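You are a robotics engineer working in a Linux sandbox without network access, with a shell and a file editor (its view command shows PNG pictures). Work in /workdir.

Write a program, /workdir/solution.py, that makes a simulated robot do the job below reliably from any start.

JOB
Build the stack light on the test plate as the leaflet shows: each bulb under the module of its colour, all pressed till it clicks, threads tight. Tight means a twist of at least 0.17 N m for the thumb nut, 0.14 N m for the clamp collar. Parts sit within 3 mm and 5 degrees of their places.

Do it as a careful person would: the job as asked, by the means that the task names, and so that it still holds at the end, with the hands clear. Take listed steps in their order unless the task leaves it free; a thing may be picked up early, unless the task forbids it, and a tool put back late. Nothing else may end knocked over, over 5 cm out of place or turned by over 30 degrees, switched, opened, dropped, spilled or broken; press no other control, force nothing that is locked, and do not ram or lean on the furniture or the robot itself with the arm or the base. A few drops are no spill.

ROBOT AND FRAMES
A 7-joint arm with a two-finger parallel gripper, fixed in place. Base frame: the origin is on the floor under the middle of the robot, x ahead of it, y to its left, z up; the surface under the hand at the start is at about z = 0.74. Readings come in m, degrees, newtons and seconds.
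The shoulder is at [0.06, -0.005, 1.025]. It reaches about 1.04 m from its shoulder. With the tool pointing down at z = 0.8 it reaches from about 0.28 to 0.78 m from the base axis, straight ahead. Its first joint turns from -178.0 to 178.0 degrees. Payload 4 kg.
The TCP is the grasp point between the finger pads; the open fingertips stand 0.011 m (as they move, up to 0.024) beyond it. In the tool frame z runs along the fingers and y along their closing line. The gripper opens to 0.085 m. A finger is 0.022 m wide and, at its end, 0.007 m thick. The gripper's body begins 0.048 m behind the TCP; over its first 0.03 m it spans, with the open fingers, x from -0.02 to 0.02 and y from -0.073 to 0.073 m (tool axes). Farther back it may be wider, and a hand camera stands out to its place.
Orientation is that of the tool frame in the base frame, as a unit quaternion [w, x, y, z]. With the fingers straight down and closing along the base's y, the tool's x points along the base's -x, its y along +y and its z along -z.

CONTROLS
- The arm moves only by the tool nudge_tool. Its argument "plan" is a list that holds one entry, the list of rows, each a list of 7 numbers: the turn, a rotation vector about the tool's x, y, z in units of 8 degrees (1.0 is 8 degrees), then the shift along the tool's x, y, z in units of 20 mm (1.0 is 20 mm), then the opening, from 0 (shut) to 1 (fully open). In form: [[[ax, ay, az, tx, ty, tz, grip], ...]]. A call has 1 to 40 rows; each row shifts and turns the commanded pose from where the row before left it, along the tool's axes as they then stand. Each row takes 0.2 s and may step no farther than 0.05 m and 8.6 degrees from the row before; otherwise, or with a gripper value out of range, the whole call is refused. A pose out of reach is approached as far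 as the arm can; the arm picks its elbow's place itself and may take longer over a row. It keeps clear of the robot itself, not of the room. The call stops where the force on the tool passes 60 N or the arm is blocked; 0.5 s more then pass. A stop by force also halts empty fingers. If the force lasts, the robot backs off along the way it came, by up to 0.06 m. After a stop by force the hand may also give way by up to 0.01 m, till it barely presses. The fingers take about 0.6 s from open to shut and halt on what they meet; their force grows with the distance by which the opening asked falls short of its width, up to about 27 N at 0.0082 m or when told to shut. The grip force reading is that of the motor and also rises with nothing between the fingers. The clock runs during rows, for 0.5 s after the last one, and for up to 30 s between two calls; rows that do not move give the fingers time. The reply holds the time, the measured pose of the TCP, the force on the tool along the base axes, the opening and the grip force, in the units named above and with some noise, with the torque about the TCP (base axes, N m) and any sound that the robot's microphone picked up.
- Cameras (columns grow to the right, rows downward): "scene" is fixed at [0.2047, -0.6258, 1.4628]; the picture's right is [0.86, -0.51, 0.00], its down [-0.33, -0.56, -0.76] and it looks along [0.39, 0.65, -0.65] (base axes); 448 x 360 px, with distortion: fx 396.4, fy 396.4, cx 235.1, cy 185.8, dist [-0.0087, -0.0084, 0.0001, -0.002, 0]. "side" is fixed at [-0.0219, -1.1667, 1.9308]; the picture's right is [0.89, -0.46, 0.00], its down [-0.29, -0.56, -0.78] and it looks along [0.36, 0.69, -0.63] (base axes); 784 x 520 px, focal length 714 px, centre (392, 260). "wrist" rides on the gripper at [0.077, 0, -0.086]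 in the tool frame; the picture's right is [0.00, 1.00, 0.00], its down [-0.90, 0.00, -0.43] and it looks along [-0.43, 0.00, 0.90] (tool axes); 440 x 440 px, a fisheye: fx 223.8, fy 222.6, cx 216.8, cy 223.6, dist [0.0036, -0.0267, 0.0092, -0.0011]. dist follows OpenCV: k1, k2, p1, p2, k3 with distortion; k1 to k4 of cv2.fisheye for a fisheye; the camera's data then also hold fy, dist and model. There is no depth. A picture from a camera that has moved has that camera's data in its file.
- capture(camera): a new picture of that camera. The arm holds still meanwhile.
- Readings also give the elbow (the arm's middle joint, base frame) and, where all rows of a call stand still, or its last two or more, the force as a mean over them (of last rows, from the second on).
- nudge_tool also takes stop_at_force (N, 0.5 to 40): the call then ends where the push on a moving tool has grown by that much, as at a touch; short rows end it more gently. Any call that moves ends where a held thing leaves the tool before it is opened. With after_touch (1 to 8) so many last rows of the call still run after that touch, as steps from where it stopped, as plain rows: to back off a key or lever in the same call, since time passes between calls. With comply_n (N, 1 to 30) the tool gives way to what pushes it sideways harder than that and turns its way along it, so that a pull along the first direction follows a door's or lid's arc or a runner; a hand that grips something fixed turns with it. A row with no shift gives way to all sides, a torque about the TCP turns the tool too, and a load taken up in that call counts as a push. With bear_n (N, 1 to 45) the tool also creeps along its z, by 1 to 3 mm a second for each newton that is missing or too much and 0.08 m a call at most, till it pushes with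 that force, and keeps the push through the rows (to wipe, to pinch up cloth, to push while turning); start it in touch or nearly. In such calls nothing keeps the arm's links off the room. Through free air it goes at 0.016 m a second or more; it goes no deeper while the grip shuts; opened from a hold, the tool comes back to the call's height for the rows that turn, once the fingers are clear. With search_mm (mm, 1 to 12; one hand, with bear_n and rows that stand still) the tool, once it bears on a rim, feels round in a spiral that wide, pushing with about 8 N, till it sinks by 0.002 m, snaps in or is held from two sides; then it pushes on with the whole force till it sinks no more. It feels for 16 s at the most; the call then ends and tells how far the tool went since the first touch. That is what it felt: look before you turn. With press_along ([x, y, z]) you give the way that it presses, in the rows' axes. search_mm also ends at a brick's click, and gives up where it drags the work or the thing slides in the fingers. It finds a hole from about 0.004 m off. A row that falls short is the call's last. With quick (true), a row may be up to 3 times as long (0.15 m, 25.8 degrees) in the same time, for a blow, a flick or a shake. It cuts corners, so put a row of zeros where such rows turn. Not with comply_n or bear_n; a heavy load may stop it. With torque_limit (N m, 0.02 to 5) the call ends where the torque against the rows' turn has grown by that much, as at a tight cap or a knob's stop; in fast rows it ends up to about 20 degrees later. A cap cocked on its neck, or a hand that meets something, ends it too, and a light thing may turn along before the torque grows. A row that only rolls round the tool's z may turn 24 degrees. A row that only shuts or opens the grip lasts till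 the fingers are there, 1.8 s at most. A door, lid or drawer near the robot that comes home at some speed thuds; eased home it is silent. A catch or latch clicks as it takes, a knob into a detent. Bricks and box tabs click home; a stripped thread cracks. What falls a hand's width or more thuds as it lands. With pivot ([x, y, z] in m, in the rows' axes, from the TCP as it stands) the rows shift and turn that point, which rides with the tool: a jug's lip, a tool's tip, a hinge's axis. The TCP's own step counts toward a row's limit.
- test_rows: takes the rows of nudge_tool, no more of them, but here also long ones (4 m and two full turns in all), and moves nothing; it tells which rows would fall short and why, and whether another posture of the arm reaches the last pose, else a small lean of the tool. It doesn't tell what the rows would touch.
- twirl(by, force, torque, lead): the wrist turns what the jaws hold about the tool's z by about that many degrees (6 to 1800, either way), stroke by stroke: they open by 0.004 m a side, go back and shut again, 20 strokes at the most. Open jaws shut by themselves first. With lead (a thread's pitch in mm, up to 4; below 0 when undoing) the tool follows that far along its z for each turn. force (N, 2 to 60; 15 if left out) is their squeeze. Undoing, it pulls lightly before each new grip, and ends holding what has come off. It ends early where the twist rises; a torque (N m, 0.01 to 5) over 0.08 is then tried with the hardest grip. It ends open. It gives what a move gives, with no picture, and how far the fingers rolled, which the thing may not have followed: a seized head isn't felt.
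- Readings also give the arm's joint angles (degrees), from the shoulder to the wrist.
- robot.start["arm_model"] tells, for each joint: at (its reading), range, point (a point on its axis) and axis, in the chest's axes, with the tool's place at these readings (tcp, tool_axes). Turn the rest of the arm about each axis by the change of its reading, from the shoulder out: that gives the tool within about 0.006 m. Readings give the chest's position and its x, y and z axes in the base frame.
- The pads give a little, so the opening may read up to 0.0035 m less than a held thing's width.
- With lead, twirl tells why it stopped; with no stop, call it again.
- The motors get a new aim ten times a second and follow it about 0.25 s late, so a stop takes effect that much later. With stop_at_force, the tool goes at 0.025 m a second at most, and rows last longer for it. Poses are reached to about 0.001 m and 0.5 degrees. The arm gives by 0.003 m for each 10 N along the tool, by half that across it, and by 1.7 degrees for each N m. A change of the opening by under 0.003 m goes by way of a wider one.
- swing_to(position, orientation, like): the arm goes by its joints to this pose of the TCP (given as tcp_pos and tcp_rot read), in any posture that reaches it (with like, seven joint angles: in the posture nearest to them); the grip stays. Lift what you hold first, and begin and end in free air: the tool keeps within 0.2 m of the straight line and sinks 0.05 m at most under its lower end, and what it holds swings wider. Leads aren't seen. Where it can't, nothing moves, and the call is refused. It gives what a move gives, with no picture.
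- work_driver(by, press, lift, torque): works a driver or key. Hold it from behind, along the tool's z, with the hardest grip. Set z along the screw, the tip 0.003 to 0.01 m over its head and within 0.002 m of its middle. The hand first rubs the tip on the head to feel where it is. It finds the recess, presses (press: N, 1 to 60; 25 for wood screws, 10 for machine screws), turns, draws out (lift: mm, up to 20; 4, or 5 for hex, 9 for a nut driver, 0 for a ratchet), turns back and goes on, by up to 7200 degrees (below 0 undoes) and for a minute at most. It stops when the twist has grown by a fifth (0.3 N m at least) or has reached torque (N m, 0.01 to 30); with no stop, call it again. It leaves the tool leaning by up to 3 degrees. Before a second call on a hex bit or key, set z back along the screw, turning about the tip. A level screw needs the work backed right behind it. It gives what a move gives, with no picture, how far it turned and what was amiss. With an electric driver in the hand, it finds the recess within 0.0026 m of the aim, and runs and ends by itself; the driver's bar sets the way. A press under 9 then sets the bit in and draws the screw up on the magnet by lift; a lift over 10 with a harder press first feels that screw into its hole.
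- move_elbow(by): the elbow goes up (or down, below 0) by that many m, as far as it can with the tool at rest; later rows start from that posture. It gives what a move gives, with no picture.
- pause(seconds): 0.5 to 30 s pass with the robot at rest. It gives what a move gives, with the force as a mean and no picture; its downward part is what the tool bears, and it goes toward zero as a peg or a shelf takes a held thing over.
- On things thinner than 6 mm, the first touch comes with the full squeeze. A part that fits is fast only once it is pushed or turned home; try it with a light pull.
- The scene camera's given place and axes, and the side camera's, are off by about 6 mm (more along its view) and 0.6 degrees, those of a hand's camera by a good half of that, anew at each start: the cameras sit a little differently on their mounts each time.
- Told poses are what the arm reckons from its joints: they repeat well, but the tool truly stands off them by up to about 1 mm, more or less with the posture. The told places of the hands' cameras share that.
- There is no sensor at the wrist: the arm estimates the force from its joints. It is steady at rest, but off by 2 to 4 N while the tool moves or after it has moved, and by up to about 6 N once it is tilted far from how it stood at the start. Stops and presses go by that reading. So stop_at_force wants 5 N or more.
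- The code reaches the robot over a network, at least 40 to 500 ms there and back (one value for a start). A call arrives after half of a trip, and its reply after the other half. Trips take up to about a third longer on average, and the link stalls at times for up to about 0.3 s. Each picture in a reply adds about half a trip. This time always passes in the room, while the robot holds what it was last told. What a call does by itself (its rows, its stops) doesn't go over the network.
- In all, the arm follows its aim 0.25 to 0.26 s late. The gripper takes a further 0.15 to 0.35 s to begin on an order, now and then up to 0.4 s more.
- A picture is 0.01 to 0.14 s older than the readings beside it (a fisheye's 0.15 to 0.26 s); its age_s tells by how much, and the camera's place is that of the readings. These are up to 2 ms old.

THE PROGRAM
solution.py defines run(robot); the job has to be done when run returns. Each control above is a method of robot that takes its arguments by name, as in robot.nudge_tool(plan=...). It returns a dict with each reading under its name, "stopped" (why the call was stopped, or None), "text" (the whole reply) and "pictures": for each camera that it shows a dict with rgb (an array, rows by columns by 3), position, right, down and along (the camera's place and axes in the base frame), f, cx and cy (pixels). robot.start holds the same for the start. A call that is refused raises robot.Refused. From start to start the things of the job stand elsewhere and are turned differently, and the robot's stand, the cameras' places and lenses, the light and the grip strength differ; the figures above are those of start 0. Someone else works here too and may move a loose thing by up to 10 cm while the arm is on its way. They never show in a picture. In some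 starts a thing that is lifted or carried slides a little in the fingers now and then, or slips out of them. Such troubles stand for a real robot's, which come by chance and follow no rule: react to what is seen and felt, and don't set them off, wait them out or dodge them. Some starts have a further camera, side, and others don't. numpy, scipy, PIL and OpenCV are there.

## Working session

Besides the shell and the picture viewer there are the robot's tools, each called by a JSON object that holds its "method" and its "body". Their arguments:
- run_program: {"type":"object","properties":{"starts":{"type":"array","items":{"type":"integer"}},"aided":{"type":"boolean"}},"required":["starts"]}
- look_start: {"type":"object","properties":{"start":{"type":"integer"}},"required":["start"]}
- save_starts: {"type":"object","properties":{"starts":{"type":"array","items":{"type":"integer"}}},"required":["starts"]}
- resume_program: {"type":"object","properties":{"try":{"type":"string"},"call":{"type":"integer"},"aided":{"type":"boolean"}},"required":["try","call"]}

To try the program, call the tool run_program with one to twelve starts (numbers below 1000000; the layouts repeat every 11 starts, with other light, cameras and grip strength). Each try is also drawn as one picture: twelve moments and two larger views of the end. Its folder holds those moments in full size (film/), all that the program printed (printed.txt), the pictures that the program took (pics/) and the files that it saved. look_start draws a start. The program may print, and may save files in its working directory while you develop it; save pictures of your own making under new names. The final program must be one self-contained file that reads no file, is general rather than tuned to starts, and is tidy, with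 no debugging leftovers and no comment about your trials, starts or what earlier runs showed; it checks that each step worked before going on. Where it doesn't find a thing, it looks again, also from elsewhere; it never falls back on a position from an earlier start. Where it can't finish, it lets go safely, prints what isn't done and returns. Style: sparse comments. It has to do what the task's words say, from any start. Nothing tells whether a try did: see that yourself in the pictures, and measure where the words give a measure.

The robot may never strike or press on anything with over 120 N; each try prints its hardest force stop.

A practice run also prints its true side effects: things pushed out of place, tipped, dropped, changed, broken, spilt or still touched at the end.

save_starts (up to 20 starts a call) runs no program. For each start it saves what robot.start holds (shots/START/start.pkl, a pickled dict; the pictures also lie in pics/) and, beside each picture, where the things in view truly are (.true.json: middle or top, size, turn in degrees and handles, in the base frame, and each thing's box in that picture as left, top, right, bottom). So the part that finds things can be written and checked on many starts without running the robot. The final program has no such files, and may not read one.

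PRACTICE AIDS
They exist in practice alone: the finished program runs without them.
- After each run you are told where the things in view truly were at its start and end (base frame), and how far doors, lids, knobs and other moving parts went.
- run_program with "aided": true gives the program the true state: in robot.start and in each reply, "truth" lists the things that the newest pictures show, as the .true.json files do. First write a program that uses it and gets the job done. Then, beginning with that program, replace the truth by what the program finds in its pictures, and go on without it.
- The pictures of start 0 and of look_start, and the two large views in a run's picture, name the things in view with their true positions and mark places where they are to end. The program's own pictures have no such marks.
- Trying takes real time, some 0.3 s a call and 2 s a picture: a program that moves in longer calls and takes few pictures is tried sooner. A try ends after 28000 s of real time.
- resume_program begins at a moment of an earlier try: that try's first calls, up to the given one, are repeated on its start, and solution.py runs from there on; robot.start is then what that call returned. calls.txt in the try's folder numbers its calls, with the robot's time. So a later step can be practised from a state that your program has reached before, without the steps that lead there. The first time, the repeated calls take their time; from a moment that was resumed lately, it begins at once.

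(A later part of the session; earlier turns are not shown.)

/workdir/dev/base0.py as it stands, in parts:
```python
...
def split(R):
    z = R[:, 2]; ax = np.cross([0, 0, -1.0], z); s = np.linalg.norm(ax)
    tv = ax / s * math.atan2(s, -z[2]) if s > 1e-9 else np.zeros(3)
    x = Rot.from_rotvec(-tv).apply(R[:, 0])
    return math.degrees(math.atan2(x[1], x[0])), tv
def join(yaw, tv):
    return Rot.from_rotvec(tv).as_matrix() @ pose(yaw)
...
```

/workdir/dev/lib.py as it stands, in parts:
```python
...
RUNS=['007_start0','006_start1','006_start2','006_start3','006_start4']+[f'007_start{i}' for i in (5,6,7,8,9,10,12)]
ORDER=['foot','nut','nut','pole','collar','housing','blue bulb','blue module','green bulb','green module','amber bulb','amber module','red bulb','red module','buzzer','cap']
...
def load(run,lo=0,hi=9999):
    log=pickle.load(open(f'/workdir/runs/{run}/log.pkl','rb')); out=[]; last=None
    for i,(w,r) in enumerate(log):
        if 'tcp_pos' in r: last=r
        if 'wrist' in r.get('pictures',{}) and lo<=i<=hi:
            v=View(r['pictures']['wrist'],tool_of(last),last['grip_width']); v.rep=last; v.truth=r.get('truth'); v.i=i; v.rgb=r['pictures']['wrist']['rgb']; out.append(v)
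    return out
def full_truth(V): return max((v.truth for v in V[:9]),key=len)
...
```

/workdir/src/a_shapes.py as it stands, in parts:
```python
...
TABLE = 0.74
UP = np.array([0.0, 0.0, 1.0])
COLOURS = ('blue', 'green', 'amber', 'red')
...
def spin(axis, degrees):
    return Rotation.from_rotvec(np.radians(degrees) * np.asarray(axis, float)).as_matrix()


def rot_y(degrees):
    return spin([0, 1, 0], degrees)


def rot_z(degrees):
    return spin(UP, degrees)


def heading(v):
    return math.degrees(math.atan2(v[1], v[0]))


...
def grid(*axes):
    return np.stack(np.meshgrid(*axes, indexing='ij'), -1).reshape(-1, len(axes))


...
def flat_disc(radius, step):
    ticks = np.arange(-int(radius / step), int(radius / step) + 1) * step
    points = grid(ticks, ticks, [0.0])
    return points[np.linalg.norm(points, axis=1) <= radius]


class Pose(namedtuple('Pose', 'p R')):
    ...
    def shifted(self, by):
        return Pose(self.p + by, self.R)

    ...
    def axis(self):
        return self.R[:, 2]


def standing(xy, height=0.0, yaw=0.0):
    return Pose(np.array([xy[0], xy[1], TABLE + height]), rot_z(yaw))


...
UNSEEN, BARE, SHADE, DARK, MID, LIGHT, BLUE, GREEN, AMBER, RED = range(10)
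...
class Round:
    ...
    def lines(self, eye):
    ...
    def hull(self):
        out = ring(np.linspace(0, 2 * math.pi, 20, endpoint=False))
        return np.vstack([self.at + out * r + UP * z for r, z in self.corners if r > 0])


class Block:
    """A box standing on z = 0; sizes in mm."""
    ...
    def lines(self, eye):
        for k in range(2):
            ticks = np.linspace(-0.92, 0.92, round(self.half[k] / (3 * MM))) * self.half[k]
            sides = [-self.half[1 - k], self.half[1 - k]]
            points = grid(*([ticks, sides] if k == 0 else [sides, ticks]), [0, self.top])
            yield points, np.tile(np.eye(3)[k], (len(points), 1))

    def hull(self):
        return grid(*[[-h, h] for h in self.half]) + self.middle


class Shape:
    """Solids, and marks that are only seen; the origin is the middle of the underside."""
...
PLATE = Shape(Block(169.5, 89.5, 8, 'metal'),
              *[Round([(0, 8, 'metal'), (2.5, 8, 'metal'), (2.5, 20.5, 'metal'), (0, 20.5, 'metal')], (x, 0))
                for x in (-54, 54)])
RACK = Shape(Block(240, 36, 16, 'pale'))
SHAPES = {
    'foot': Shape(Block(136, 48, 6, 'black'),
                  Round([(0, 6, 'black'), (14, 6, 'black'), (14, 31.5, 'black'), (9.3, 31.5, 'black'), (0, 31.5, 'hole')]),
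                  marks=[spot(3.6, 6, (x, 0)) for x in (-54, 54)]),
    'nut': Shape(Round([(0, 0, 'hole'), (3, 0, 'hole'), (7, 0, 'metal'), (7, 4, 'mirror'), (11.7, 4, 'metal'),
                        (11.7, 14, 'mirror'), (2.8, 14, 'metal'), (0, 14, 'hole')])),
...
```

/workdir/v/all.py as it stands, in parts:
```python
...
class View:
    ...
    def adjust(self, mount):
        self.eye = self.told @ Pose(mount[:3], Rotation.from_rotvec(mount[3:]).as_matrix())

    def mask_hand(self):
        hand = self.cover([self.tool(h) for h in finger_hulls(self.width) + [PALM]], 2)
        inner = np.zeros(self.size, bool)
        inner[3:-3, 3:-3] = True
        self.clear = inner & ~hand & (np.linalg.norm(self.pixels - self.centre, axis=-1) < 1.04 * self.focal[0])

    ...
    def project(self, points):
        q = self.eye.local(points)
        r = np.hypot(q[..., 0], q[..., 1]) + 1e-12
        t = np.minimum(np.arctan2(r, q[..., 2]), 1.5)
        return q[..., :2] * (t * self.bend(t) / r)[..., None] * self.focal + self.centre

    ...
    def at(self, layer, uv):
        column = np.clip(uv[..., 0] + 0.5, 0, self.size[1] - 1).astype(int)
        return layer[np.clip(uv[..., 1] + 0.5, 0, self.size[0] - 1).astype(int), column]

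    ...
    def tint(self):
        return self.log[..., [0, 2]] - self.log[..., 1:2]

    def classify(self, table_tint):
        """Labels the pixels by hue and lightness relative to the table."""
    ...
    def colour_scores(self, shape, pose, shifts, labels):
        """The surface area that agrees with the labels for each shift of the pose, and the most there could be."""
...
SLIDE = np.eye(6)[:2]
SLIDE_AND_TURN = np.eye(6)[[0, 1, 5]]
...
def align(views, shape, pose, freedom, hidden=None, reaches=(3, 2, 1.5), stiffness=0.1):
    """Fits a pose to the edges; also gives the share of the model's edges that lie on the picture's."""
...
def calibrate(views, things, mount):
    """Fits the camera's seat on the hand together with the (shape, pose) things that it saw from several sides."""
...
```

View /workdir/v/a.png

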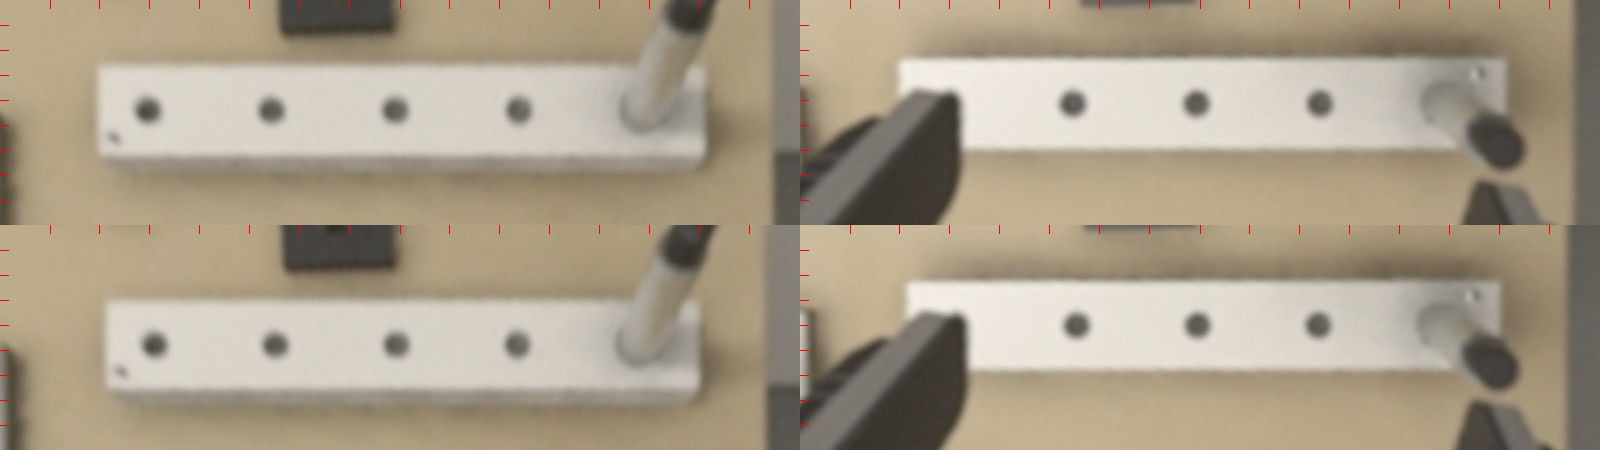

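View /workdir/v/b.png

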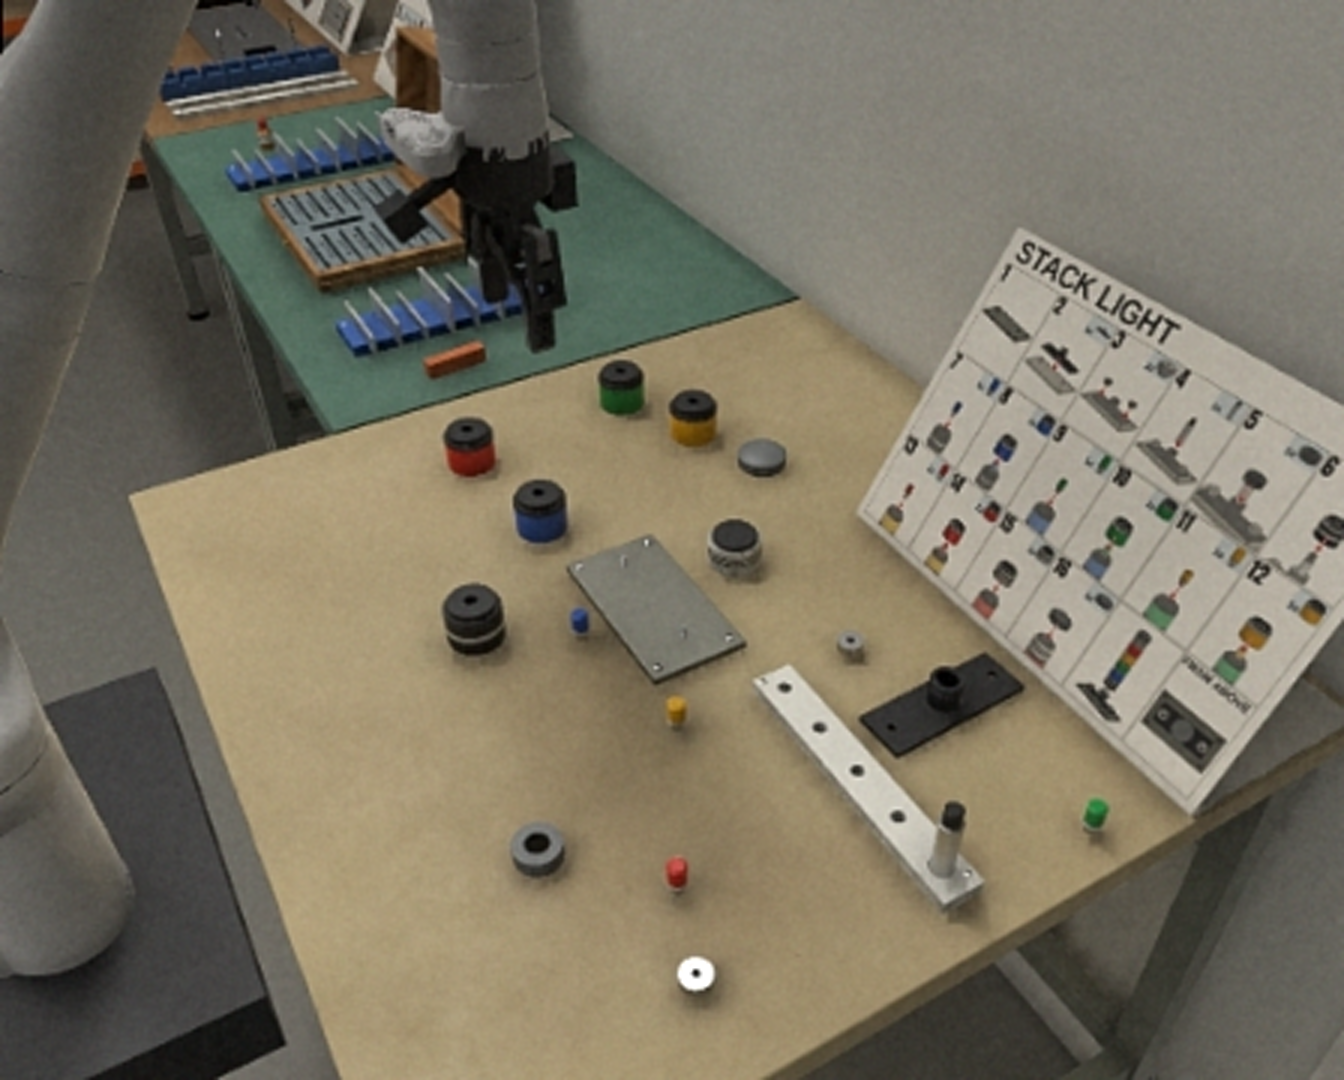

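```bash
cd /workdir; python3 - <<'E'
import numpy as np
C=np.array([0.2047,-0.6258,1.4628]); R=np.array([[0.8604,-0.5096,0],[-0.3307,-0.5583,-0.7609],[0.3878,0.6546,-0.6489]])
def ray(u,v): return np.array([((u+.5)/3-.5-235.1)/396.4,((v+.5)/3-.5-185.8)/396.4,1])@R
def g(u,v,z=.742): r=ray(u,v); return C+r*(z-C[2])/r[2]
a=g(858,515); b=g(1190,808); print(a,b,np.linalg.norm(a-b))
r=ray(1020,228); e=(b-a)/np.linalg.norm(b-a); t=C+r*((a-C)@e)/(r@e); print(t,t-a,np.linalg.norm(t-a),np.degrees(np.arctan2(np.hypot(*(t-a)[:2]),(t-a)[2])))
print(g(130,495),g(800,298))
E
```

```text
[0.79610221 0.08204617 0.742     ] [ 0.80047741 -0.33150718  0.742     ] 0.41357649652263967
[0.94708806 0.08364353 1.00317477] [0.15098584 0.00159736 0.26117477] 0.3016811875344268 30.033712039066593
[0.19103948 0.47770139 0.742     ] [0.99383312 0.47523415 0.742     ]
```

```bash
cd /workdir; python3 - <<'E'
s=open('src/a_shapes.py').read()
s=s.replace("RACK = Shape(Block(240, 36, 16, 'pale'))","""RACK = Shape(Block(245, 37, 13, 'pale'))
LEAFLET = Shape(Block(424, 10, 300, 'pale'))
LEAFLET_LEAN = 30""")
open('src/a_shapes.py','w').write(s)
E
cat > src/c_world.py <<'E'


# ---------------------------------------------------------------- the bench

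class Part:
    def __init__(self, name):
        self.name, self.kind, self.shape = name, name.split()[-1], SHAPES[name]
        self.pose = None
        self.state = 'loose'

    @property
    def middle(self):
        return self.pose(UP * self.shape.height / 2)


def hulls(shape, pose):
    return [pose(solid.hull()) for solid in shape.solids]


def rests(name, upright_only=False):
    """The ways a part can rest, each with its middle over the origin."""
    shape = SHAPES[name]
    if not shape.round:
        return [standing((0, 0), yaw=yaw) for yaw in range(0, 180, 10)]
    poses = [standing((0, 0))]
    if not upright_only:
        poses.append(Pose(UP * (TABLE + shape.height), rot_y(180)))
        for yaw in range(0, 360, 30):
            turn = rot_z(yaw) @ rot_y(90)
            poses.append(Pose(UP * (TABLE + shape.radius) - turn[:, 2] * shape.height / 2, turn))
    return poses


def freedom_of(shape, pose):
    return SLIDE if shape.round and abs(pose.axis[2]) > 0.7 else SLIDE_AND_TURN


class GroundMap:
    """How often each cell just above the table got each label."""
    STEP = 0.004

    def __init__(self, views, height=0.008):
        xs, ys = np.arange(0.1, 1.2, self.STEP), np.arange(-0.8, 0.8, self.STEP)
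        self.points = grid(xs, ys, [TABLE + height]).reshape(len(xs), len(ys), 3)
        votes = np.zeros((len(xs), len(ys), 10), np.float32)
        for view in views:
            weight = np.linalg.norm(self.points - view.eye.p, axis=-1, keepdims=True) ** -3
            votes += np.eye(10, dtype=np.float32)[view.at(view.labels, view.project(self.points))] * weight
        self.votes = votes / (votes[..., 1:].sum(-1, keepdims=True) + 1e-6)

    def share(self, *labels):
        return self.votes[..., labels].sum(-1)

    def find(self, inside, around, length, width, open_side=False):
        """The rectangle that is best filled in one map and bordered in another."""
        ticks = np.arange(-int(length / 2 / self.STEP) - 8, int(length / 2 / self.STEP) + 9) * self.STEP
        cells = grid(ticks, ticks, [0]).reshape(len(ticks), len(ticks), 3)
        best = (-1, None)
        for yaw in range(-180 if open_side else 0, 180, 3):
            local = cells @ rot_z(yaw)
            out = (np.abs(local[..., :2]) - [length / 2, width / 2]).max(-1)
            body = (out < 0).astype(np.float32)
            border = ((out > 0.004) & (out < 0.02) & ((local[..., 1] < width / 2) | (not open_side))).astype(np.float32)
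            score = cv2.filter2D(inside, -1, body / body.sum()) * cv2.filter2D(around, -1, border / border.sum())
            if score.max() > best[0]:
                best = (score.max(), standing(self.points.reshape(-1, 3)[score.argmax()], yaw=yaw))
        return best[1] if best[0] > 0.5 else None

    def table(self):
        bare = cv2.morphologyEx((self.share(BARE) > 0.6).astype(np.uint8), cv2.MORPH_OPEN, np.ones((3, 3)))
        _, pieces, stats, _ = cv2.connectedComponentsWithStats(bare)
        cells = self.points[pieces == 1 + stats[1:, cv2.CC_STAT_AREA].argmax()][:, :2]
        (x, y), size, yaw = cv2.minAreaRect(cells.astype(np.float32))
        return standing((x, y), yaw=yaw), np.array(size) / 2


class Bench:
    """What is known of the table, the fixtures and the parts."""

    def __init__(self):
        stack = [f'{colour} {kind}' for colour in COLOURS for kind in ('bulb', 'module')]
        self.parts = [Part(n) for n in ['foot', 'nut', 'nut', 'pole', 'collar', 'housing', *stack, 'buzzer', 'cap']]
        self.plate = self.rack = self.leaflet = self.table = self.tint = None
        self.mount = np.zeros(6)

    def prepare(self, view):
        view.adjust(self.mount)
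        view.mask_hand()
        if self.tint is None:
            below = np.linalg.norm(view.ground()[..., :2] - view.eye.p[:2], axis=-1) < 0.25
            self.tint = np.median(view.tint()[below & view.clear], 0)
        view.classify(self.tint)
        return view

    def find_plate(self, views):
        ground = GroundMap(views)
        self.plate = ground.find(ground.share(DARK, MID, LIGHT), ground.share(BARE, SHADE), 0.17, 0.09)
        return self.plate is not None

    def find_fixtures(self, views):
        ground = GroundMap(views)
        light, bare = ground.share(LIGHT), ground.share(BARE, SHADE)
        self.table = ground.table()
        self.rack = ground.find(light, bare, 0.245, 0.037)
        if self.rack is not None:
            self.rack = align(views, RACK, self.rack, SLIDE_AND_TURN, reaches=(4, 3, 2))[0]
        strip = ground.find(light, 1 - light, 0.42, 0.024, open_side=True)
        if strip is not None:
            self.leaflet = strip @ Pose(np.array([0, -0.012, 0]), spin([1, 0, 0], -LEAFLET_LEAN))
        return self.rack is not None

    def fixtures(self):
        return [(s, p) for s, p in ((PLATE, self.plate), (RACK, self.rack), (LEAFLET, self.leaflet)) if p is not None]

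    def things(self, without=()):
        return self.fixtures() + [(p.shape, p.pose) for p in self.parts
                                  if p.pose is not None and p.state != 'held' and p not in without]

    def inset(self, points):
        """How far points lie inside the table's edge."""
        pose, half = self.table
        return (half - np.abs(pose.local(points)[..., :2])).min(-1)

    def own_labels(self, view, without):
        """The labels, blanked where something other than the given parts accounts for them."""
        labels, ground = view.labels.copy(), view.ground()
        labels[(self.inset(ground) < 0.004) & (labels >= SHADE) & np.isin(labels, (BLUE, AMBER, RED), invert=True)] = 0
        labels[self.inset(ground) < -0.06] = UNSEEN
        for shape, pose in self.things(without):
            cover = view.cover(hulls(shape, pose), 4 if shape is LEAFLET else 1)
            labels[cover & (labels < BLUE if shape in (PLATE, RACK) else True)] = UNSEEN
        return labels

    def in_front(self, view, part):
        """Pixels where another thing hides the part."""
        far = np.linalg.norm(part.middle - view.eye.p)
        return view.cover([h for shape, pose in self.things([part]) if shape not in (PLATE, RACK, LEAFLET)
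                           and np.linalg.norm(pose(UP * shape.height / 2) - view.eye.p) < far
                           for h in hulls(shape, pose)], 1)

    @staticmethod
    def best_pose(looks, shape, poses, shifts):
        """Gives the mean agreeing area, its share of what is possible, and the pose."""
        best = (0.0, 0.0, None)
        for pose in poses:
            got, most = np.mean([view.colour_scores(shape, pose, shifts, labels) for view, labels in looks], 0)
            i = got.argmax()
            if got[i] > best[0]:
                best = (got[i], got[i] / most[i], pose.shifted(shifts[i]))
        return best

    @staticmethod
    def nearest(looks, point, count=4):
        near = [look for look in looks if look[0].at(look[0].clear, look[0].project(point))]
        return sorted(near, key=lambda look: np.linalg.norm(look[0].eye.p - point))[:count]

    def stray_cells(self, looks):
        """Places on the table where something unexplained stands, in small groups."""
        pose, half = self.table
        cells = pose(grid(np.arange(-half[0], half[0], 0.003), np.arange(-half[1], half[1], 0.003), [0]))
        stray = np.zeros(len(cells), bool)
        for height in (0.004, 0.014):
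            full = seen = 0
            for view, labels in looks:
                uv = view.project(cells + UP * height)
                near = np.linalg.norm(cells - view.eye.p, axis=1) < 0.25 + view.eye.p[2] - TABLE
                full = full + near * view.at(cv2.dilate((labels > SHADE).astype(np.uint8), np.ones((3, 3))), uv)
                seen = seen + near * (view.at(labels, uv) > 0)
            stray |= full > 0.55 * np.maximum(seen, 1)
        cells = cells[stray] * [1, 1, 0]
        keys = np.unique(np.floor(cells / 0.036), axis=0, return_inverse=True)[1].ravel()
        return [cells[keys == k] for k in np.unique(keys) if (keys == k).sum() > 2]

    def search(self, views, upright_only, least):
        """Explains what is left in the pictures by the missing parts, the largest match first."""
        missing = [p for p in self.parts if p.pose is None]
        looks = [(view, self.own_labels(view, ())) for view in views]
        tiles = self.stray_cells(looks) if missing else []

        def judge(name, i):
            near = self.nearest(looks, tiles[i].mean(0) + UP * (TABLE + 0.01))
            if not near:
                return 0.0, 0.0, None
            shifts = tiles[i][::1 if SHAPES[name].round and upright_only else 2]
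            return self.best_pose(near, SHAPES[name], rests(name, upright_only), shifts)

        queue = {(name, i): judge(name, i) for name in {p.name for p in missing} for i in range(len(tiles))}
        while queue:
            name, i = key = max(queue, key=lambda k: queue[k][0])
            part, before = next((p for p in missing if p.name == name and p.pose is None), None), queue.pop(key)[0]
            if part is None or before < 60:
                continue
            area, quality, pose = judge(name, i)
            if area < 0.95 * before:
                queue[key] = area, quality, pose
            elif quality > least:
                near = [view for view, _ in self.nearest(looks, pose.p + UP * 0.01)]
                pose, support = align(near, part.shape, pose, freedom_of(part.shape, pose))
                LOG(name, pose.p.round(4), pose.axis.round(1), round(area), round(quality, 2), round(support, 2))
                if support > 0.25:
                    part.pose = pose
                    for view, labels in looks:
                        labels[view.cover(hulls(part.shape, pose), 1)] = UNSEEN

    def search_rack(self, views):
        """Looks for the pole in the rack's end holes."""
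        pole = next(p for p in self.parts if p.name == 'pole')
        if pole.pose is not None or self.rack is None:
            return
        looks = [(view, view.labels) for view in views]
        for end in (-1, 1):
            hole = standing(self.rack([end * 0.0975, 0, 0]), 0.004)
            near = self.nearest(looks, hole(UP * 0.06))
            if near:
                _, quality, pose = self.best_pose(near, pole.shape, [hole], flat_disc(0.005, 0.001))
                if quality > 0.4:
                    pose, support = align([view for view, _ in near], pole.shape, pose, SLIDE)
                    LOG('pole', pose.p.round(4), round(quality, 2), round(support, 2))
                    if support > 0.3:
                        pole.pose = pose

    def find_missing(self, views):
        self.search_rack(views)
        self.search(views, True, 0.65)
        self.search(views, False, 0.45)
E
cat > src/z_dbg.py <<'E'


def LOG(*a):
    print(*a)
E
cat > dev/t7.py <<'E'
exec(open('dev/lib.py').read())
for run in (RUNS[int(sys.argv[1])::2] if sys.argv[1].isdigit() else sys.argv[1:]):
    V=load(run,3,26); T=full_truth(V); t=time.time(); b=Bench(); lines=[]
    LOG=lambda *a: lines.append(' '.join(map(str,a)))
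    C=np.array(T[3]['centre'][:2])+[-.04,.35]
    for v in V: b.prepare(v)
    b.find_plate(V[:1]); e0=(b.plate.p[:2]-C)*1000
    b.find_plate(V); e1=(b.plate.p[:2]-C)*1000; t1=time.time()-t
    b.mount,(b.plate,),mad=calibrate(V,[(PLATE,b.plate)],b.mount)
    m0=pickle.load(open(f'v/cal_{run}.pkl','rb'))[0]
    for v in V: b.prepare(v)
    b.find_fixtures(V); t2=time.time()-t
    b.find_missing(V); t3=time.time()-t
    print(run,'t %.0f %.0f %.0f'%(t1,t2,t3),e0.round(),e1.round(),((b.mount-m0)*1000).round(1),'rack',((b.rack.p[:2]-C)*1000).round(),round(heading(b.rack.R[:,0]),1),'leaf',((b.leaflet.p[:2]-C)*1000).round(),round(heading(b.leaflet.R[:,1])),'table',((b.table[0].p[:2]-C)*1000).round(),b.table[1],round(heading(b.table[0].R[:,0]),1))
    bad=[]; E=[]
    for p in b.parts:
        e=min(np.linalg.norm(p.middle-t['centre']) for n,t in zip(ORDER,T) if n==p.name) if p.pose else 9
        E.append(e*1000)
        if e>.004: bad.append((p.name,round(e*1000)))
    print('   max err %.1f'%max(E),bad, 'min q/s',np.min([[float(x) for x in l.split()[-2:]] for l in lines],0))
    if bad or not sys.argv[1].isdigit(): print('\n'.join('      '+l for l in lines))
E
export OMP_NUM_THREADS=1; python3 dev/t7.py 0 > v/o0.txt 2>&1 & python3 dev/t7.py 1 > v/o1.txt 2>&1; wait; cat v/o0.txt v/o1.txt
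```

```text
007_start0 t 3 6 30 [-2.  2.] [-2.  2.] [-0.3 -1.7 -2.  -8.5  0.6  2.2] rack [  39. -252.] 89.9 leaf [430. 258.] 0 table [30.  2.] [0.404 0.396] 90.0
   max err 201.7 [('nut', 166), ('nut', 202)] min q/s [0.5  0.09]
      pole [ 0.5971 -0.2785  0.744 ] 0.79 0.41
      pole [ 0.6023 -0.0789  0.744 ] 0.5 0.09
      foot [ 0.7045 -0.1503  0.74  ] [0. 0. 1.] 4534 0.86 0.47
      amber module [0.726  0.2902 0.74  ] [0. 0. 1.] 2696 0.85 0.4
      blue module [0.5204 0.228  0.74  ] [0. 0. 1.] 2570 0.88 0.66
      red module [0.5029 0.359  0.74  ] [0. 0. 1.] 2565 0.82 0.45
      green module [0.6876 0.3813 0.74  ] [0. 0. 1.] 2168 0.69 0.58
      buzzer [0.6551 0.0915 0.74  ] [0. 0. 1.] 1823 0.89 0.53
      cap [0.7608 0.208  0.74  ] [0. 0. 1.] 1627 0.94 0.5
      housing [0.4078 0.1181 0.74  ] [0. 0. 1.] 1378 0.71 0.6
      collar [ 0.36   -0.1183  0.74  ] [0. 0. 1.] 1054 0.89 0.49
      amber bulb [ 0.5057 -0.0631  0.74  ] [0. 0. 1.] 457 0.84 0.56
      red bulb [ 0.4324 -0.193   0.74  ] [0. 0. 1.] 384 0.91 0.56
      blue bulb [0.4845 0.0689 0.74  ] [0. 0. 1.] 367 0.8 0.61
      nut [ 0.8086 -0.1633  0.74  ] [0. 0. 1.] 347 0.93 0.34
      nut [ 0.8108 -0.213   0.74  ] [0. 0. 1.] 337 0.92 0.29
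      green bulb [ 0.7187 -0.3038  0.74  ] [0. 0. 1.] 266 0.64 0.57
006_start2 t 3 6 19 [6. 6.] [2. 2.] [ 0.9 -0.9 -1.1 -5.1 -3.8  0.8] rack [  41. -253.] 90.1 leaf [ 234. -198.] 0 table [32.  2.] [0.398 0.404] 0.0
   max err 2.4 [] min q/s [0.42 0.13]
006_start4 t 3 6 37 [2. 0.] [2. 0.] [ 1.3 -0.8 -1.3 -4.3 -6.5  3.9] rack [  39. -254.] 89.6 leaf [434. 296.] 0 table [32. -0.] [0.4063 0.3973] 89.6
   max err 338.7 [('nut', 339), ('housing', 4), ('green module', 4)] min q/s [0.65 0.33]
      pole [ 0.5969 -0.3315  0.744 ] 0.65 0.57
      foot [0.3775 0.0505 0.74  ] [0. 0. 1.] 4467 0.87 0.77
      amber module [0.4604 0.1711 0.74  ] [0. 0. 1.] 2554 0.92 0.71
      blue module [0.544  0.2949 0.74  ] [0. 0. 1.] 2347 0.79 0.56
      red module [0.6728 0.2119 0.74  ] [0. 0. 1.] 2315 0.87 0.62
      green module [0.3435 0.2388 0.74  ] [0. 0. 1.] 2306 0.71 0.54
      buzzer [0.6808 0.04   0.74  ] [0. 0. 1.] 1773 0.86 0.7
      housing [0.8413 0.314  0.74  ] [0. 0. 1.] 1713 0.69 0.56
      cap [0.7517 0.3034 0.74  ] [0. 0. 1.] 1691 0.95 0.74
      collar [ 0.4533 -0.2439  0.74  ] [0. 0. 1.] 911 0.85 0.67
      blue bulb [ 0.4443 -0.3366  0.74  ] [0. 0. 1.] 454 0.82 0.72
      amber bulb [ 0.5431 -0.2626  0.74  ] [0. 0. 1.] 412 0.81 0.54
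      red bulb [ 0.6165 -0.3788  0.74  ] [0. 0. 1.] 375 0.89 0.68
      nut [ 0.4649 -0.0797  0.74  ] [0. 0. 1.] 354 0.99 0.72
      nut [ 0.7746 -0.2164  0.74  ] [0. 0. 1.] 351 0.92 0.33
      green bulb [ 0.3769 -0.1298  0.74  ] [0. 0. 1.] 330 0.74 0.57
007_start6 t 3 7 32 [6. 2.] [2. 2.] [-0.3 -1.3 -1.  -6.2  1.   2.3] rack [  42. -252.] 90.0 leaf [434. 234.] 0 table [34. -0.] [0.406 0.396] 90.0
   max err 282.2 [('nut', 228), ('nut', 282)] min q/s [0.47 0.13]
      pole [ 0.6005 -0.1803  0.744 ] 0.73 0.52
      pole [0.5943 0.0131 0.744 ] 0.47 0.13
      foot [0.802  0.2623 0.74  ] [0. 0. 1.] 4500 0.85 0.59
      green module [0.7349 0.3715 0.74  ] [0. 0. 1.] 2626 0.82 0.5
      blue module [0.4098 0.406  0.74  ] [0. 0. 1.] 2551 0.83 0.56
      red module [0.5695 0.4665 0.74  ] [0. 0. 1.] 2441 0.77 0.62
      amber module [0.5694 0.3181 0.74  ] [0. 0. 1.] 2025 0.89 0.55
      cap [0.6314 0.1871 0.74  ] [0. 0. 1.] 1793 0.99 0.66
      buzzer [ 0.8174 -0.1957  0.74  ] [0. 0. 1.] 1552 0.79 0.25
      buzzer [0.4141 0.1885 0.74  ] [0. 0. 1.] 1476 0.76 0.55
      housing [0.4808 0.0389 0.74  ] [0. 0. 1.] 1394 0.79 0.51
      collar [0.5628 0.0015 0.74  ] [0. 0. 1.] 955 0.87 0.54
      red bulb [0.4453 0.2754 0.74  ] [0. 0. 1.] 468 0.84 0.64
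      amber bulb [ 0.6825 -0.022   0.74  ] [0. 0. 1.] 436 0.86 0.63
      blue bulb [0.6701 0.0443 0.74  ] [0. 0. 1.] 406 0.76 0.67
      green bulb [ 0.6296 -0.1078  0.74  ] [0. 0. 1.] 388 0.73 0.6
      nut [ 0.8068 -0.0655  0.74  ] [0. 0. 1.] 355 0.94 0.45
      nut [ 0.8222 -0.0138  0.74  ] [0. 0. 1.] 350 0.92 0.21
      nut [ 0.8192 -0.108   0.74  ] [0. 0. 1.] 341 0.91 0.19
      nut [ 0.8293 -0.0102  0.74  ] [0. 0. 1.] 340 0.92 0.2
      nut [ 0.8331 -0.0491  0.74  ] [0. 0. 1.] 336 0.92 0.13
      nut [ 0.8089 -0.1212  0.74  ] [0. 0. 1.] 336 0.91 0.25
007_start8 t 3 7 32 [2. 6.] [2. 2.] [ 0.  -1.9 -1.3 -8.6  0.1 -0.1] rack [  40. -253.] 89.9 leaf [430. 282.] 0 table [31. -2.] [0.4066 0.3965] 89.6
   max err 376.1 [('nut', 376)] min q/s [0.41 0.13]
      pole [ 0.5983 -0.4803  0.744 ] 0.75 0.46
      pole [ 0.5941 -0.2884  0.744 ] 0.41 0.13
      foot [0.6678 0.0701 0.74  ] [0. 0. 1.] 4466 0.9 0.55
      amber module [ 0.683  -0.0314  0.74  ] [0. 0. 1.] 2615 0.91 0.52
      green module [ 0.7216 -0.1307  0.74  ] [0. 0. 1.] 2564 0.83 0.49
      red module [0.6023 0.1914 0.74  ] [0. 0. 1.] 2419 0.79 0.52
      blue module [0.504  0.1633 0.74  ] [0. 0. 1.] 2276 0.73 0.51
      cap [0.7913 0.1187 0.74  ] [0. 0. 1.] 1702 0.95 0.76
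      housing [ 0.43   -0.2109  0.74  ] [0. 0. 1.] 1656 0.81 0.54
      buzzer [ 0.8098 -0.4846  0.74  ] [0. 0. 1.] 1508 0.81 0.25
      buzzer [0.4821 0.0465 0.74  ] [0. 0. 1.] 1347 0.76 0.53
      collar [ 0.682 -0.377  0.74 ] [0. 0. 1.] 962 0.9 0.65
      red bulb [ 0.7451 -0.297   0.74  ] [0. 0. 1.] 480 0.92 0.51
      amber bulb [ 0.6674 -0.0975  0.74  ] [0. 0. 1.] 470 0.9 0.57
      blue bulb [ 0.6414 -0.1756  0.74  ] [0. 0. 1.] 411 0.83 0.56
      green bulb [ 0.7225 -0.1987  0.74  ] [0. 0. 1.] 405 0.73 0.61
      nut [ 0.629  -0.2283  0.74  ] [0. 0. 1.] 338 0.88 0.5
      nut [ 0.8748 -0.5118  0.74  ] [0. 0. 1.] 332 0.94 0.31
007_start10 t 3 6 29 [ 4. -2.] [0. 2.] [-0.1  0.  -0.8 -0.9  0.6  2.6] rack [  39. -253.] 89.9 leaf [428. 250.] 0 table [31. -0.] [0.4047 0.3972] 89.6
   max err 452.8 [('nut', 286), ('buzzer', 453)] min q/s [0.51 0.1 ]
      pole [ 0.6471 -0.1795  0.744 ] 0.73 0.51
      pole [0.6429 0.0098 0.744 ] 0.51 0.1
      foot [0.7505 0.0352 0.74  ] [0. 0. 1.] 4498 0.86 0.58
      amber module [0.6312 0.3303 0.74  ] [0. 0. 1.] 2550 0.86 0.56
      red module [0.5314 0.4857 0.74  ] [0. 0. 1.] 2522 0.85 0.64
      blue module [0.4837 0.2943 0.74  ] [0. 0. 1.] 2351 0.87 0.67
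      green module [0.6309 0.4852 0.74  ] [0. 0. 1.] 2082 0.66 0.63
      cap [0.7183 0.4258 0.74  ] [0. 0. 1.] 1623 0.97 0.72
      buzzer [ 0.8752 -0.1913  0.74  ] [0. 0. 1.] 1601 0.78 0.34
      housing [0.7357 0.2435 0.74  ] [0. 0. 1.] 1567 0.79 0.66
      collar [ 0.4345 -0.0413  0.74  ] [0. 0. 1.] 1075 0.91 0.54
      blue bulb [0.766  0.1492 0.74  ] [0. 0. 1.] 456 0.85 0.71
      amber bulb [ 0.4788 -0.1754  0.74  ] [0. 0. 1.] 429 0.84 0.59
      red bulb [0.6223 0.0778 0.74  ] [0. 0. 1.] 426 0.9 0.63
      green bulb [0.6796 0.1844 0.74  ] [0. 0. 1.] 389 0.84 0.6
      nut [0.4998 0.1794 0.74  ] [0. 0. 1.] 381 0.97 0.74
      nut [ 0.8605 -0.0596  0.74  ] [0. 0. 1.] 351 0.93 0.39
006_start1 t 3 6 31 [2. 0.] [-2.  0.] [-0.7 -0.3 -1.3 -3.   2.4  4.1] rack [  39. -252.] 89.8 leaf [430. 256.] 0 table [34. -0.] [0.396 0.404] 0.0
   max err 566.8 [('nut', 274), ('buzzer', 567)] min q/s [0.42 0.16]
      pole [ 0.5973 -0.2296  0.744 ] 0.78 0.51
      pole [ 0.604 -0.038  0.744] 0.42 0.16
      foot [ 0.6833 -0.121   0.74  ] [0. 0. 1.] 4570 0.82 0.55
      amber module [ 0.4415 -0.0229  0.74  ] [0. 0. 1.] 2701 0.9 0.54
      red module [0.4536 0.2233 0.74  ] [0. 0. 1.] 2613 0.91 0.72
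      green module [0.6859 0.2363 0.74  ] [0. 0. 1.] 2450 0.9 0.63
      blue module [0.4231 0.4085 0.74  ] [0. 0. 1.] 2142 0.69 0.58
      cap [0.6669 0.1421 0.74  ] [0. 0. 1.] 1740 0.98 0.74
      buzzer [ 0.8214 -0.243   0.74  ] [0. 0. 1.] 1554 0.78 0.27
      housing [0.5245 0.3813 0.74  ] [0. 0. 1.] 1371 0.7 0.54
      collar [ 0.5248 -0.207   0.74  ] [0. 0. 1.] 940 0.82 0.64
      amber bulb [0.671  0.0085 0.74  ] [0. 0. 1.] 428 0.81 0.74
      red bulb [0.7506 0.0701 0.74  ] [0. 0. 1.] 422 0.91 0.59
      nut [0.4388 0.0705 0.74  ] [0. 0. 1.] 382 0.99 0.77
      green bulb [ 0.3702 -0.1378  0.74  ] [0. 0. 1.] 377 0.72 0.67
      nut [ 0.8098 -0.106   0.74  ] [0. 0. 1.] 354 0.93 0.35
      blue bulb [ 0.9777 -0.0222  0.74  ] [0. 0. 1.] 133 0.74 0.23
      blue bulb [0.9773 0.0781 0.74  ] [0. 0. 1.] 65 0.87 0.21
      blue bulb [ 0.6526 -0.0119  0.7474] [1. 0. 0.] 298 0.68 0.57
006_start3 t 3 7 21 [4. 4.] [0. 0.] [-0.6 -1.7 -1.8 -8.3  2.7  2.3] rack [  40. -253.] 89.8 leaf [ 204. -124.] 0 table [32. -0.] [0.396 0.404] 0.0
   max err 3.0 [] min q/s [0.44 0.13]
007_start5 t 3 6 29 [ 6. -2.] [2. 2.] [ 0.4 -1.9 -1.4 -9.4 -1.9  3.5] rack [  40. -253.] 89.8 leaf [430. 238.] 0 table [32. -0.] [0.406 0.398] 90.0
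   max err 440.6 [('nut', 441), ('nut', 403), ('buzzer', 431)] min q/s [0.47 0.1 ]
      pole [ 0.5975 -0.1803  0.744 ] 0.74 0.46
      pole [0.6007 0.0111 0.744 ] 0.47 0.1
      foot [ 0.6978 -0.0543  0.74  ] [0. 0. 1.] 3526 0.8 0.44
      red module [0.3185 0.4268 0.74  ] [0. 0. 1.] 2609 0.77 0.51
      amber module [0.426  0.4039 0.74  ] [0. 0. 1.] 2565 0.83 0.45
      green module [0.3241 0.2725 0.74  ] [0. 0. 1.] 1895 0.69 0.55
      blue module [0.5378 0.5204 0.74  ] [0. 0. 1.] 1849 0.7 0.55
      buzzer [ 0.8068 -0.1883  0.74  ] [0. 0. 1.] 1598 0.77 0.26
      cap [ 0.8068 -0.0232  0.74  ] [0. 0. 1.] 1587 0.88 0.23
      cap [ 0.824  -0.0466  0.74  ] [0. 0. 1.] 1572 0.87 0.14
      cap [ 0.8539 -0.0361  0.74  ] [0. 0. 1.] 1553 0.88 0.16
      cap [ 0.8158 -0.0926  0.74  ] [0. 0. 1.] 1552 0.87 0.17
      cap [ 0.8548 -0.0404  0.74  ] [0. 0. 1.] 1547 0.88 0.14
      cap [0.726  0.3483 0.74  ] [0. 0. 1.] 1507 0.93 0.57
      housing [0.5165 0.3639 0.74  ] [0. 0. 1.] 1373 0.65 0.51
      collar [ 0.5224 -0.2051  0.74  ] [0. 0. 1.] 780 0.79 0.58
      blue bulb [0.7151 0.1333 0.74  ] [0. 0. 1.] 458 0.83 0.58
      red bulb [ 0.4338 -0.1101  0.74  ] [0. 0. 1.] 427 0.86 0.56
      green bulb [0.6611 0.3684 0.74  ] [0. 0. 1.] 382 0.7 0.52
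      amber bulb [0.3468 0.0022 0.74  ] [0. 0. 1.] 358 0.71 0.6
      nut [ 0.8243 -0.0582  0.74  ] [0. 0. 1.] 356 0.93 0.28
      nut [ 0.7883 -0.0332  0.74  ] [0. 0. 1.] 356 0.9 0.2
      nut [ 0.7894 -0.0444  0.74  ] [0. 0. 1.] 355 0.91 0.25
007_start7 t 3 7 23 [2. 4.] [2. 4.] [ 0.1 -0.2 -0.5 -1.7 -0.9  2.9] rack [  41. -252.] 90.1 leaf [ 190. -189.] 6 table [34.  2.] [0.406 0.396] 90.0
   max err 3.3 [] min q/s [0.43 0.13]
007_start9 t 3 7 20 [2. 2.] [-2.  2.] [-0.5 -0.5 -1.1 -3.4  2.3  0.8] rack [  40. -253.] 89.9 leaf [ 234. -198.] 0 table [32. -0.] [0.406 0.398] 90.0
   max err 1.6 [] min q/s [0.52 0.15]
007_start12 t 3 6 30 [ 2. -4.] [-2.  0.] [-0.3  0.1 -1.1 -1.1  1.   3.2] rack [  40. -253.] 90.0 leaf [430. 256.] 0 table [34. -0.] [0.404 0.396] 90.0
   max err 310.5 [('nut', 274), ('blue bulb', 310)] min q/s [0.43 0.12]
      pole [ 0.5975 -0.23    0.744 ] 0.77 0.53
      pole [ 0.5971 -0.0399  0.744 ] 0.43 0.12
      foot [ 0.6833 -0.1212  0.74  ] [0. 0. 1.] 4857 0.88 0.57
      amber module [ 0.4413 -0.0238  0.74  ] [0. 0. 1.] 2653 0.89 0.51
      red module [0.4532 0.2226 0.74  ] [0. 0. 1.] 2534 0.91 0.74
      green module [0.6852 0.2358 0.74  ] [0. 0. 1.] 2465 0.89 0.66
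      blue module [0.4226 0.4074 0.74  ] [0. 0. 1.] 2102 0.78 0.6
      cap [0.6665 0.1416 0.74  ] [0. 0. 1.] 1750 0.99 0.75
      buzzer [0.765  0.3203 0.74  ] [0. 0. 1.] 1709 0.79 0.57
      housing [0.5239 0.3806 0.74  ] [0. 0. 1.] 1517 0.75 0.61
      collar [ 0.5247 -0.2068  0.74  ] [0. 0. 1.] 977 0.85 0.62
      amber bulb [0.6708 0.0079 0.74  ] [0. 0. 1.] 438 0.8 0.75
      red bulb [0.7505 0.0699 0.74  ] [0. 0. 1.] 408 0.91 0.69
      green bulb [ 0.3703 -0.138   0.74  ] [0. 0. 1.] 388 0.74 0.65
      nut [0.4384 0.0698 0.74  ] [0. 0. 1.] 382 0.98 0.76
      nut [ 0.8096 -0.1057  0.74  ] [0. 0. 1.] 352 0.93 0.36
      blue bulb [ 0.9782 -0.0209  0.74  ] [0. 0. 1.] 144 0.81 0.3
```

```bash
cd /workdir; python3 - <<'E'
s=open('src/c_world.py').read()
s=s.replace("""        strip = ground.find(light, 1 - light, 0.42, 0.024, open_side=True)
""","""        inner = self.inset(ground.points) > 0
        strip = ground.find(light * inner, np.where(inner, bare, 1 - light), 0.42, 0.03, open_side=True)
""").replace("np.array([0, -0.012, 0])","np.array([0, -0.018, 0])")
s=s.replace("""                if support > 0.25:
                    part.pose = pose""","""                if support > 0.3:
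                    part.pose = pose""")
s=s.replace("""                if quality > 0.4:
                    pose, support = align([view for view, _ in near], pole.shape, pose, SLIDE)""","""                if quality > 0.55:
                    pose, support = align([view for view, _ in near], pole.shape, pose, SLIDE)""")
s=s.replace("self.search(views, True, 0.65)","self.search(views, True, 0.6)")
open('src/c_world.py','w').write(s)
E
export OMP_NUM_THREADS=1; python3 dev/t7.py 0 > v/o0.txt 2>&1 & python3 dev/t7.py 1 > v/o1.txt 2>&1; wait; cat v/o0.txt v/o1.txt | cut -c1-200 | head -70
```

```text
007_start0 t 3 7 19 [-2.  2.] [-2.  2.] [-0.3 -1.7 -2.  -8.5  0.6  2.2] rack [  39. -252.] 89.9 leaf [ 228. -190.] 0 table [30.  2.] [0.404 0.396] 90.0
   max err 3.1 [] min q/s [0.63 0.4 ]
006_start2 t 2 5 16 [6. 6.] [2. 2.] [ 0.9 -0.9 -1.1 -5.1 -3.8  0.8] rack [  41. -253.] 90.1 leaf [ 228. -194.] 0 table [32.  2.] [0.398 0.404] 0.0
   max err 2.4 [] min q/s [0.66 0.54]
006_start4 t 2 5 19 [2. 0.] [2. 0.] [ 1.3 -0.8 -1.3 -4.3 -6.5  3.9] rack [  39. -254.] 89.6 leaf [ 192. -190.] 6 table [32. -0.] [0.4063 0.3973] 89.6
   max err 4.4 [('housing', 4), ('green module', 4)] min q/s [0.65 0.54]
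      pole [ 0.5969 -0.3315  0.744 ] 0.65 0.57
      foot [0.3775 0.0505 0.74  ] [0. 0. 1.] 4467 0.87 0.77
      amber module [0.4604 0.1711 0.74  ] [0. 0. 1.] 2554 0.92 0.71
      blue module [0.544  0.2949 0.74  ] [0. 0. 1.] 2347 0.79 0.56
      red module [0.6728 0.2119 0.74  ] [0. 0. 1.] 2315 0.87 0.62
      green module [0.3435 0.2388 0.74  ] [0. 0. 1.] 2306 0.71 0.54
      housing [0.8413 0.314  0.74  ] [0. 0. 1.] 1713 0.69 0.56
      cap [0.7517 0.3034 0.74  ] [0. 0. 1.] 1691 0.95 0.74
      buzzer [0.6808 0.04   0.74  ] [0. 0. 1.] 1675 0.85 0.7
      collar [ 0.4533 -0.2439  0.74  ] [0. 0. 1.] 911 0.85 0.67
      blue bulb [ 0.4443 -0.3366  0.74  ] [0. 0. 1.] 454 0.82 0.72
      amber bulb [ 0.5431 -0.2626  0.74  ] [0. 0. 1.] 412 0.81 0.54
      red bulb [ 0.6165 -0.3788  0.74  ] [0. 0. 1.] 375 0.89 0.68
      nut [ 0.4649 -0.0797  0.74  ] [0. 0. 1.] 354 0.99 0.72
      nut [0.6033 0.2023 0.74  ] [0. 0. 1.] 350 0.93 0.71
      green bulb [ 0.3769 -0.1298  0.74  ] [0. 0. 1.] 330 0.74 0.57
007_start6 t 4 8 20 [6. 2.] [2. 2.] [-0.3 -1.3 -1.  -6.2  1.   2.3] rack [  42. -252.] 90.0 leaf [ 224. -198.] 0 table [34. -0.] [0.406 0.396] 90.0
   max err 4.2 [('nut', 4)] min q/s [0.73 0.48]
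      pole [ 0.6005 -0.1803  0.744 ] 0.73 0.52
      foot [0.802  0.2623 0.74  ] [0. 0. 1.] 4504 0.87 0.59
      green module [0.7349 0.3715 0.74  ] [0. 0. 1.] 2626 0.82 0.5
      blue module [0.4098 0.406  0.74  ] [0. 0. 1.] 2551 0.83 0.56
      red module [0.5695 0.4665 0.74  ] [0. 0. 1.] 2441 0.77 0.62
      amber module [0.5694 0.3181 0.74  ] [0. 0. 1.] 2025 0.89 0.55
      cap [0.6314 0.1871 0.74  ] [0. 0. 1.] 1793 0.99 0.66
      buzzer [0.4141 0.1885 0.74  ] [0. 0. 1.] 1476 0.76 0.55
      housing [0.4808 0.0389 0.74  ] [0. 0. 1.] 1394 0.79 0.51
      collar [0.5628 0.0015 0.74  ] [0. 0. 1.] 955 0.87 0.54
      red bulb [0.4453 0.2754 0.74  ] [0. 0. 1.] 468 0.84 0.64
      amber bulb [ 0.6825 -0.022   0.74  ] [0. 0. 1.] 436 0.86 0.63
      blue bulb [0.6701 0.0443 0.74  ] [0. 0. 1.] 406 0.76 0.67
      green bulb [ 0.6296 -0.1078  0.74  ] [0. 0. 1.] 388 0.73 0.6
      nut [ 0.5178 -0.1048  0.74  ] [0. 0. 1.] 280 0.85 0.48
      nut [0.7349 0.1515 0.74  ] [0. 0. 1.] 274 0.88 0.56
007_start8 t 3 7 21 [2. 6.] [2. 2.] [ 0.  -1.9 -1.3 -8.6  0.1 -0.1] rack [  40. -253.] 89.9 leaf [ 220. -173.] -3 table [31. -2.] [0.4066 0.3965] 89.6
   max err 1.9 [] min q/s [0.73 0.46]
007_start10 t 3 7 22 [ 4. -2.] [0. 2.] [-0.1  0.  -0.8 -0.9  0.6  2.6] rack [  39. -253.] 89.9 leaf [ 226. -198.] 0 table [31. -0.] [0.4047 0.3972] 89.6
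   max err 2.7 [] min q/s [0.66 0.51]
006_start1 t 3 6 16 [2. 0.] [-2.  0.] [-0.7 -0.3 -1.3 -3.   2.4  4.1] rack [  39. -252.] 89.8 leaf [ 228. -192.] 0 table [34. -0.] [0.396 0.404] 0.0
   max err 2.3 [] min q/s [0.68 0.47]
006_start3 t 2 5 15 [4. 4.] [0. 0.] [-0.6 -1.7 -1.8 -8.3  2.7  2.3] rack [  40. -253.] 89.8 leaf [ 202. -124.] 0 table [32. -0.] [0.396 0.404] 0.0
   max err 3.0 [] min q/s [0.71 0.55]
007_start5 t 3 7 27 [ 6. -2.] [2. 2.] [ 0.4 -1.9 -1.4 -9.4 -1.9  3.5] rack [  40. -253.] 89.8 leaf [ 216. -194.] 0 table [32. -0.] [0.406 0.398] 90.0
   max err 9000.0 [('buzzer', 9000)] min q/s [0.46 0.1 ]
      pole [ 0.5975 -0.1803  0.744 ] 0.74 0.46
      foot [ 0.6978 -0.0543  0.74  ] [0. 0. 1.] 3527 0.8 0.44
      red module [0.3185 0.4268 0.74  ] [0. 0. 1.] 2609 0.77 0.51
      amber module [0.426  0.4039 0.74  ] [0. 0. 1.] 2565 0.83 0.45
      green module [0.3241 0.2725 0.74  ] [0. 0. 1.] 1895 0.69 0.55
      blue module [0.5378 0.5204 0.74  ] [0. 0. 1.] 1884 0.61 0.55
      cap [0.726  0.3483 0.74  ] [0. 0. 1.] 1507 0.93 0.57
      housing [0.5165 0.3639 0.74  ] [0. 0. 1.] 1373 0.65 0.51
      collar [ 0.5224 -0.2051  0.74  ] [0. 0. 1.] 780 0.79 0.58
      blue bulb [0.7151 0.1333 0.74  ] [0. 0. 1.] 458 0.83 0.58
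      red bulb [ 0.4338 -0.1101  0.74  ] [0. 0. 1.] 427 0.86 0.56
      green bulb [0.6611 0.3684 0.74  ] [0. 0. 1.] 382 0.7 0.52
      amber bulb [0.3468 0.0022 0.74  ] [0. 0. 1.] 358 0.71 0.6
      buzzer [0.8972 0.139  0.74  ] [0. 0. 1.] 326 0.63 0.18
      buzzer [0.9    0.1321 0.74  ] [0. 0. 1.] 317 0.63 0.21
      nut [0.4081 0.0863 0.74  ] [0. 0. 1.] 297 0.87 0.56
      nut [0.429  0.2628 0.74  ] [0. 0. 1.] 294 0.93 0.77
      buzzer [0.9478 0.1056 0.74  ] [0. 0. 1.] 261 0.71 0.15
      buzzer [0.9353 0.112  0.74  ] [0. 0. 1.] 259 0.64 0.15
      buzzer [0.9292 0.1087 0.74  ] [0. 0. 1.] 235 0.62 0.13
```

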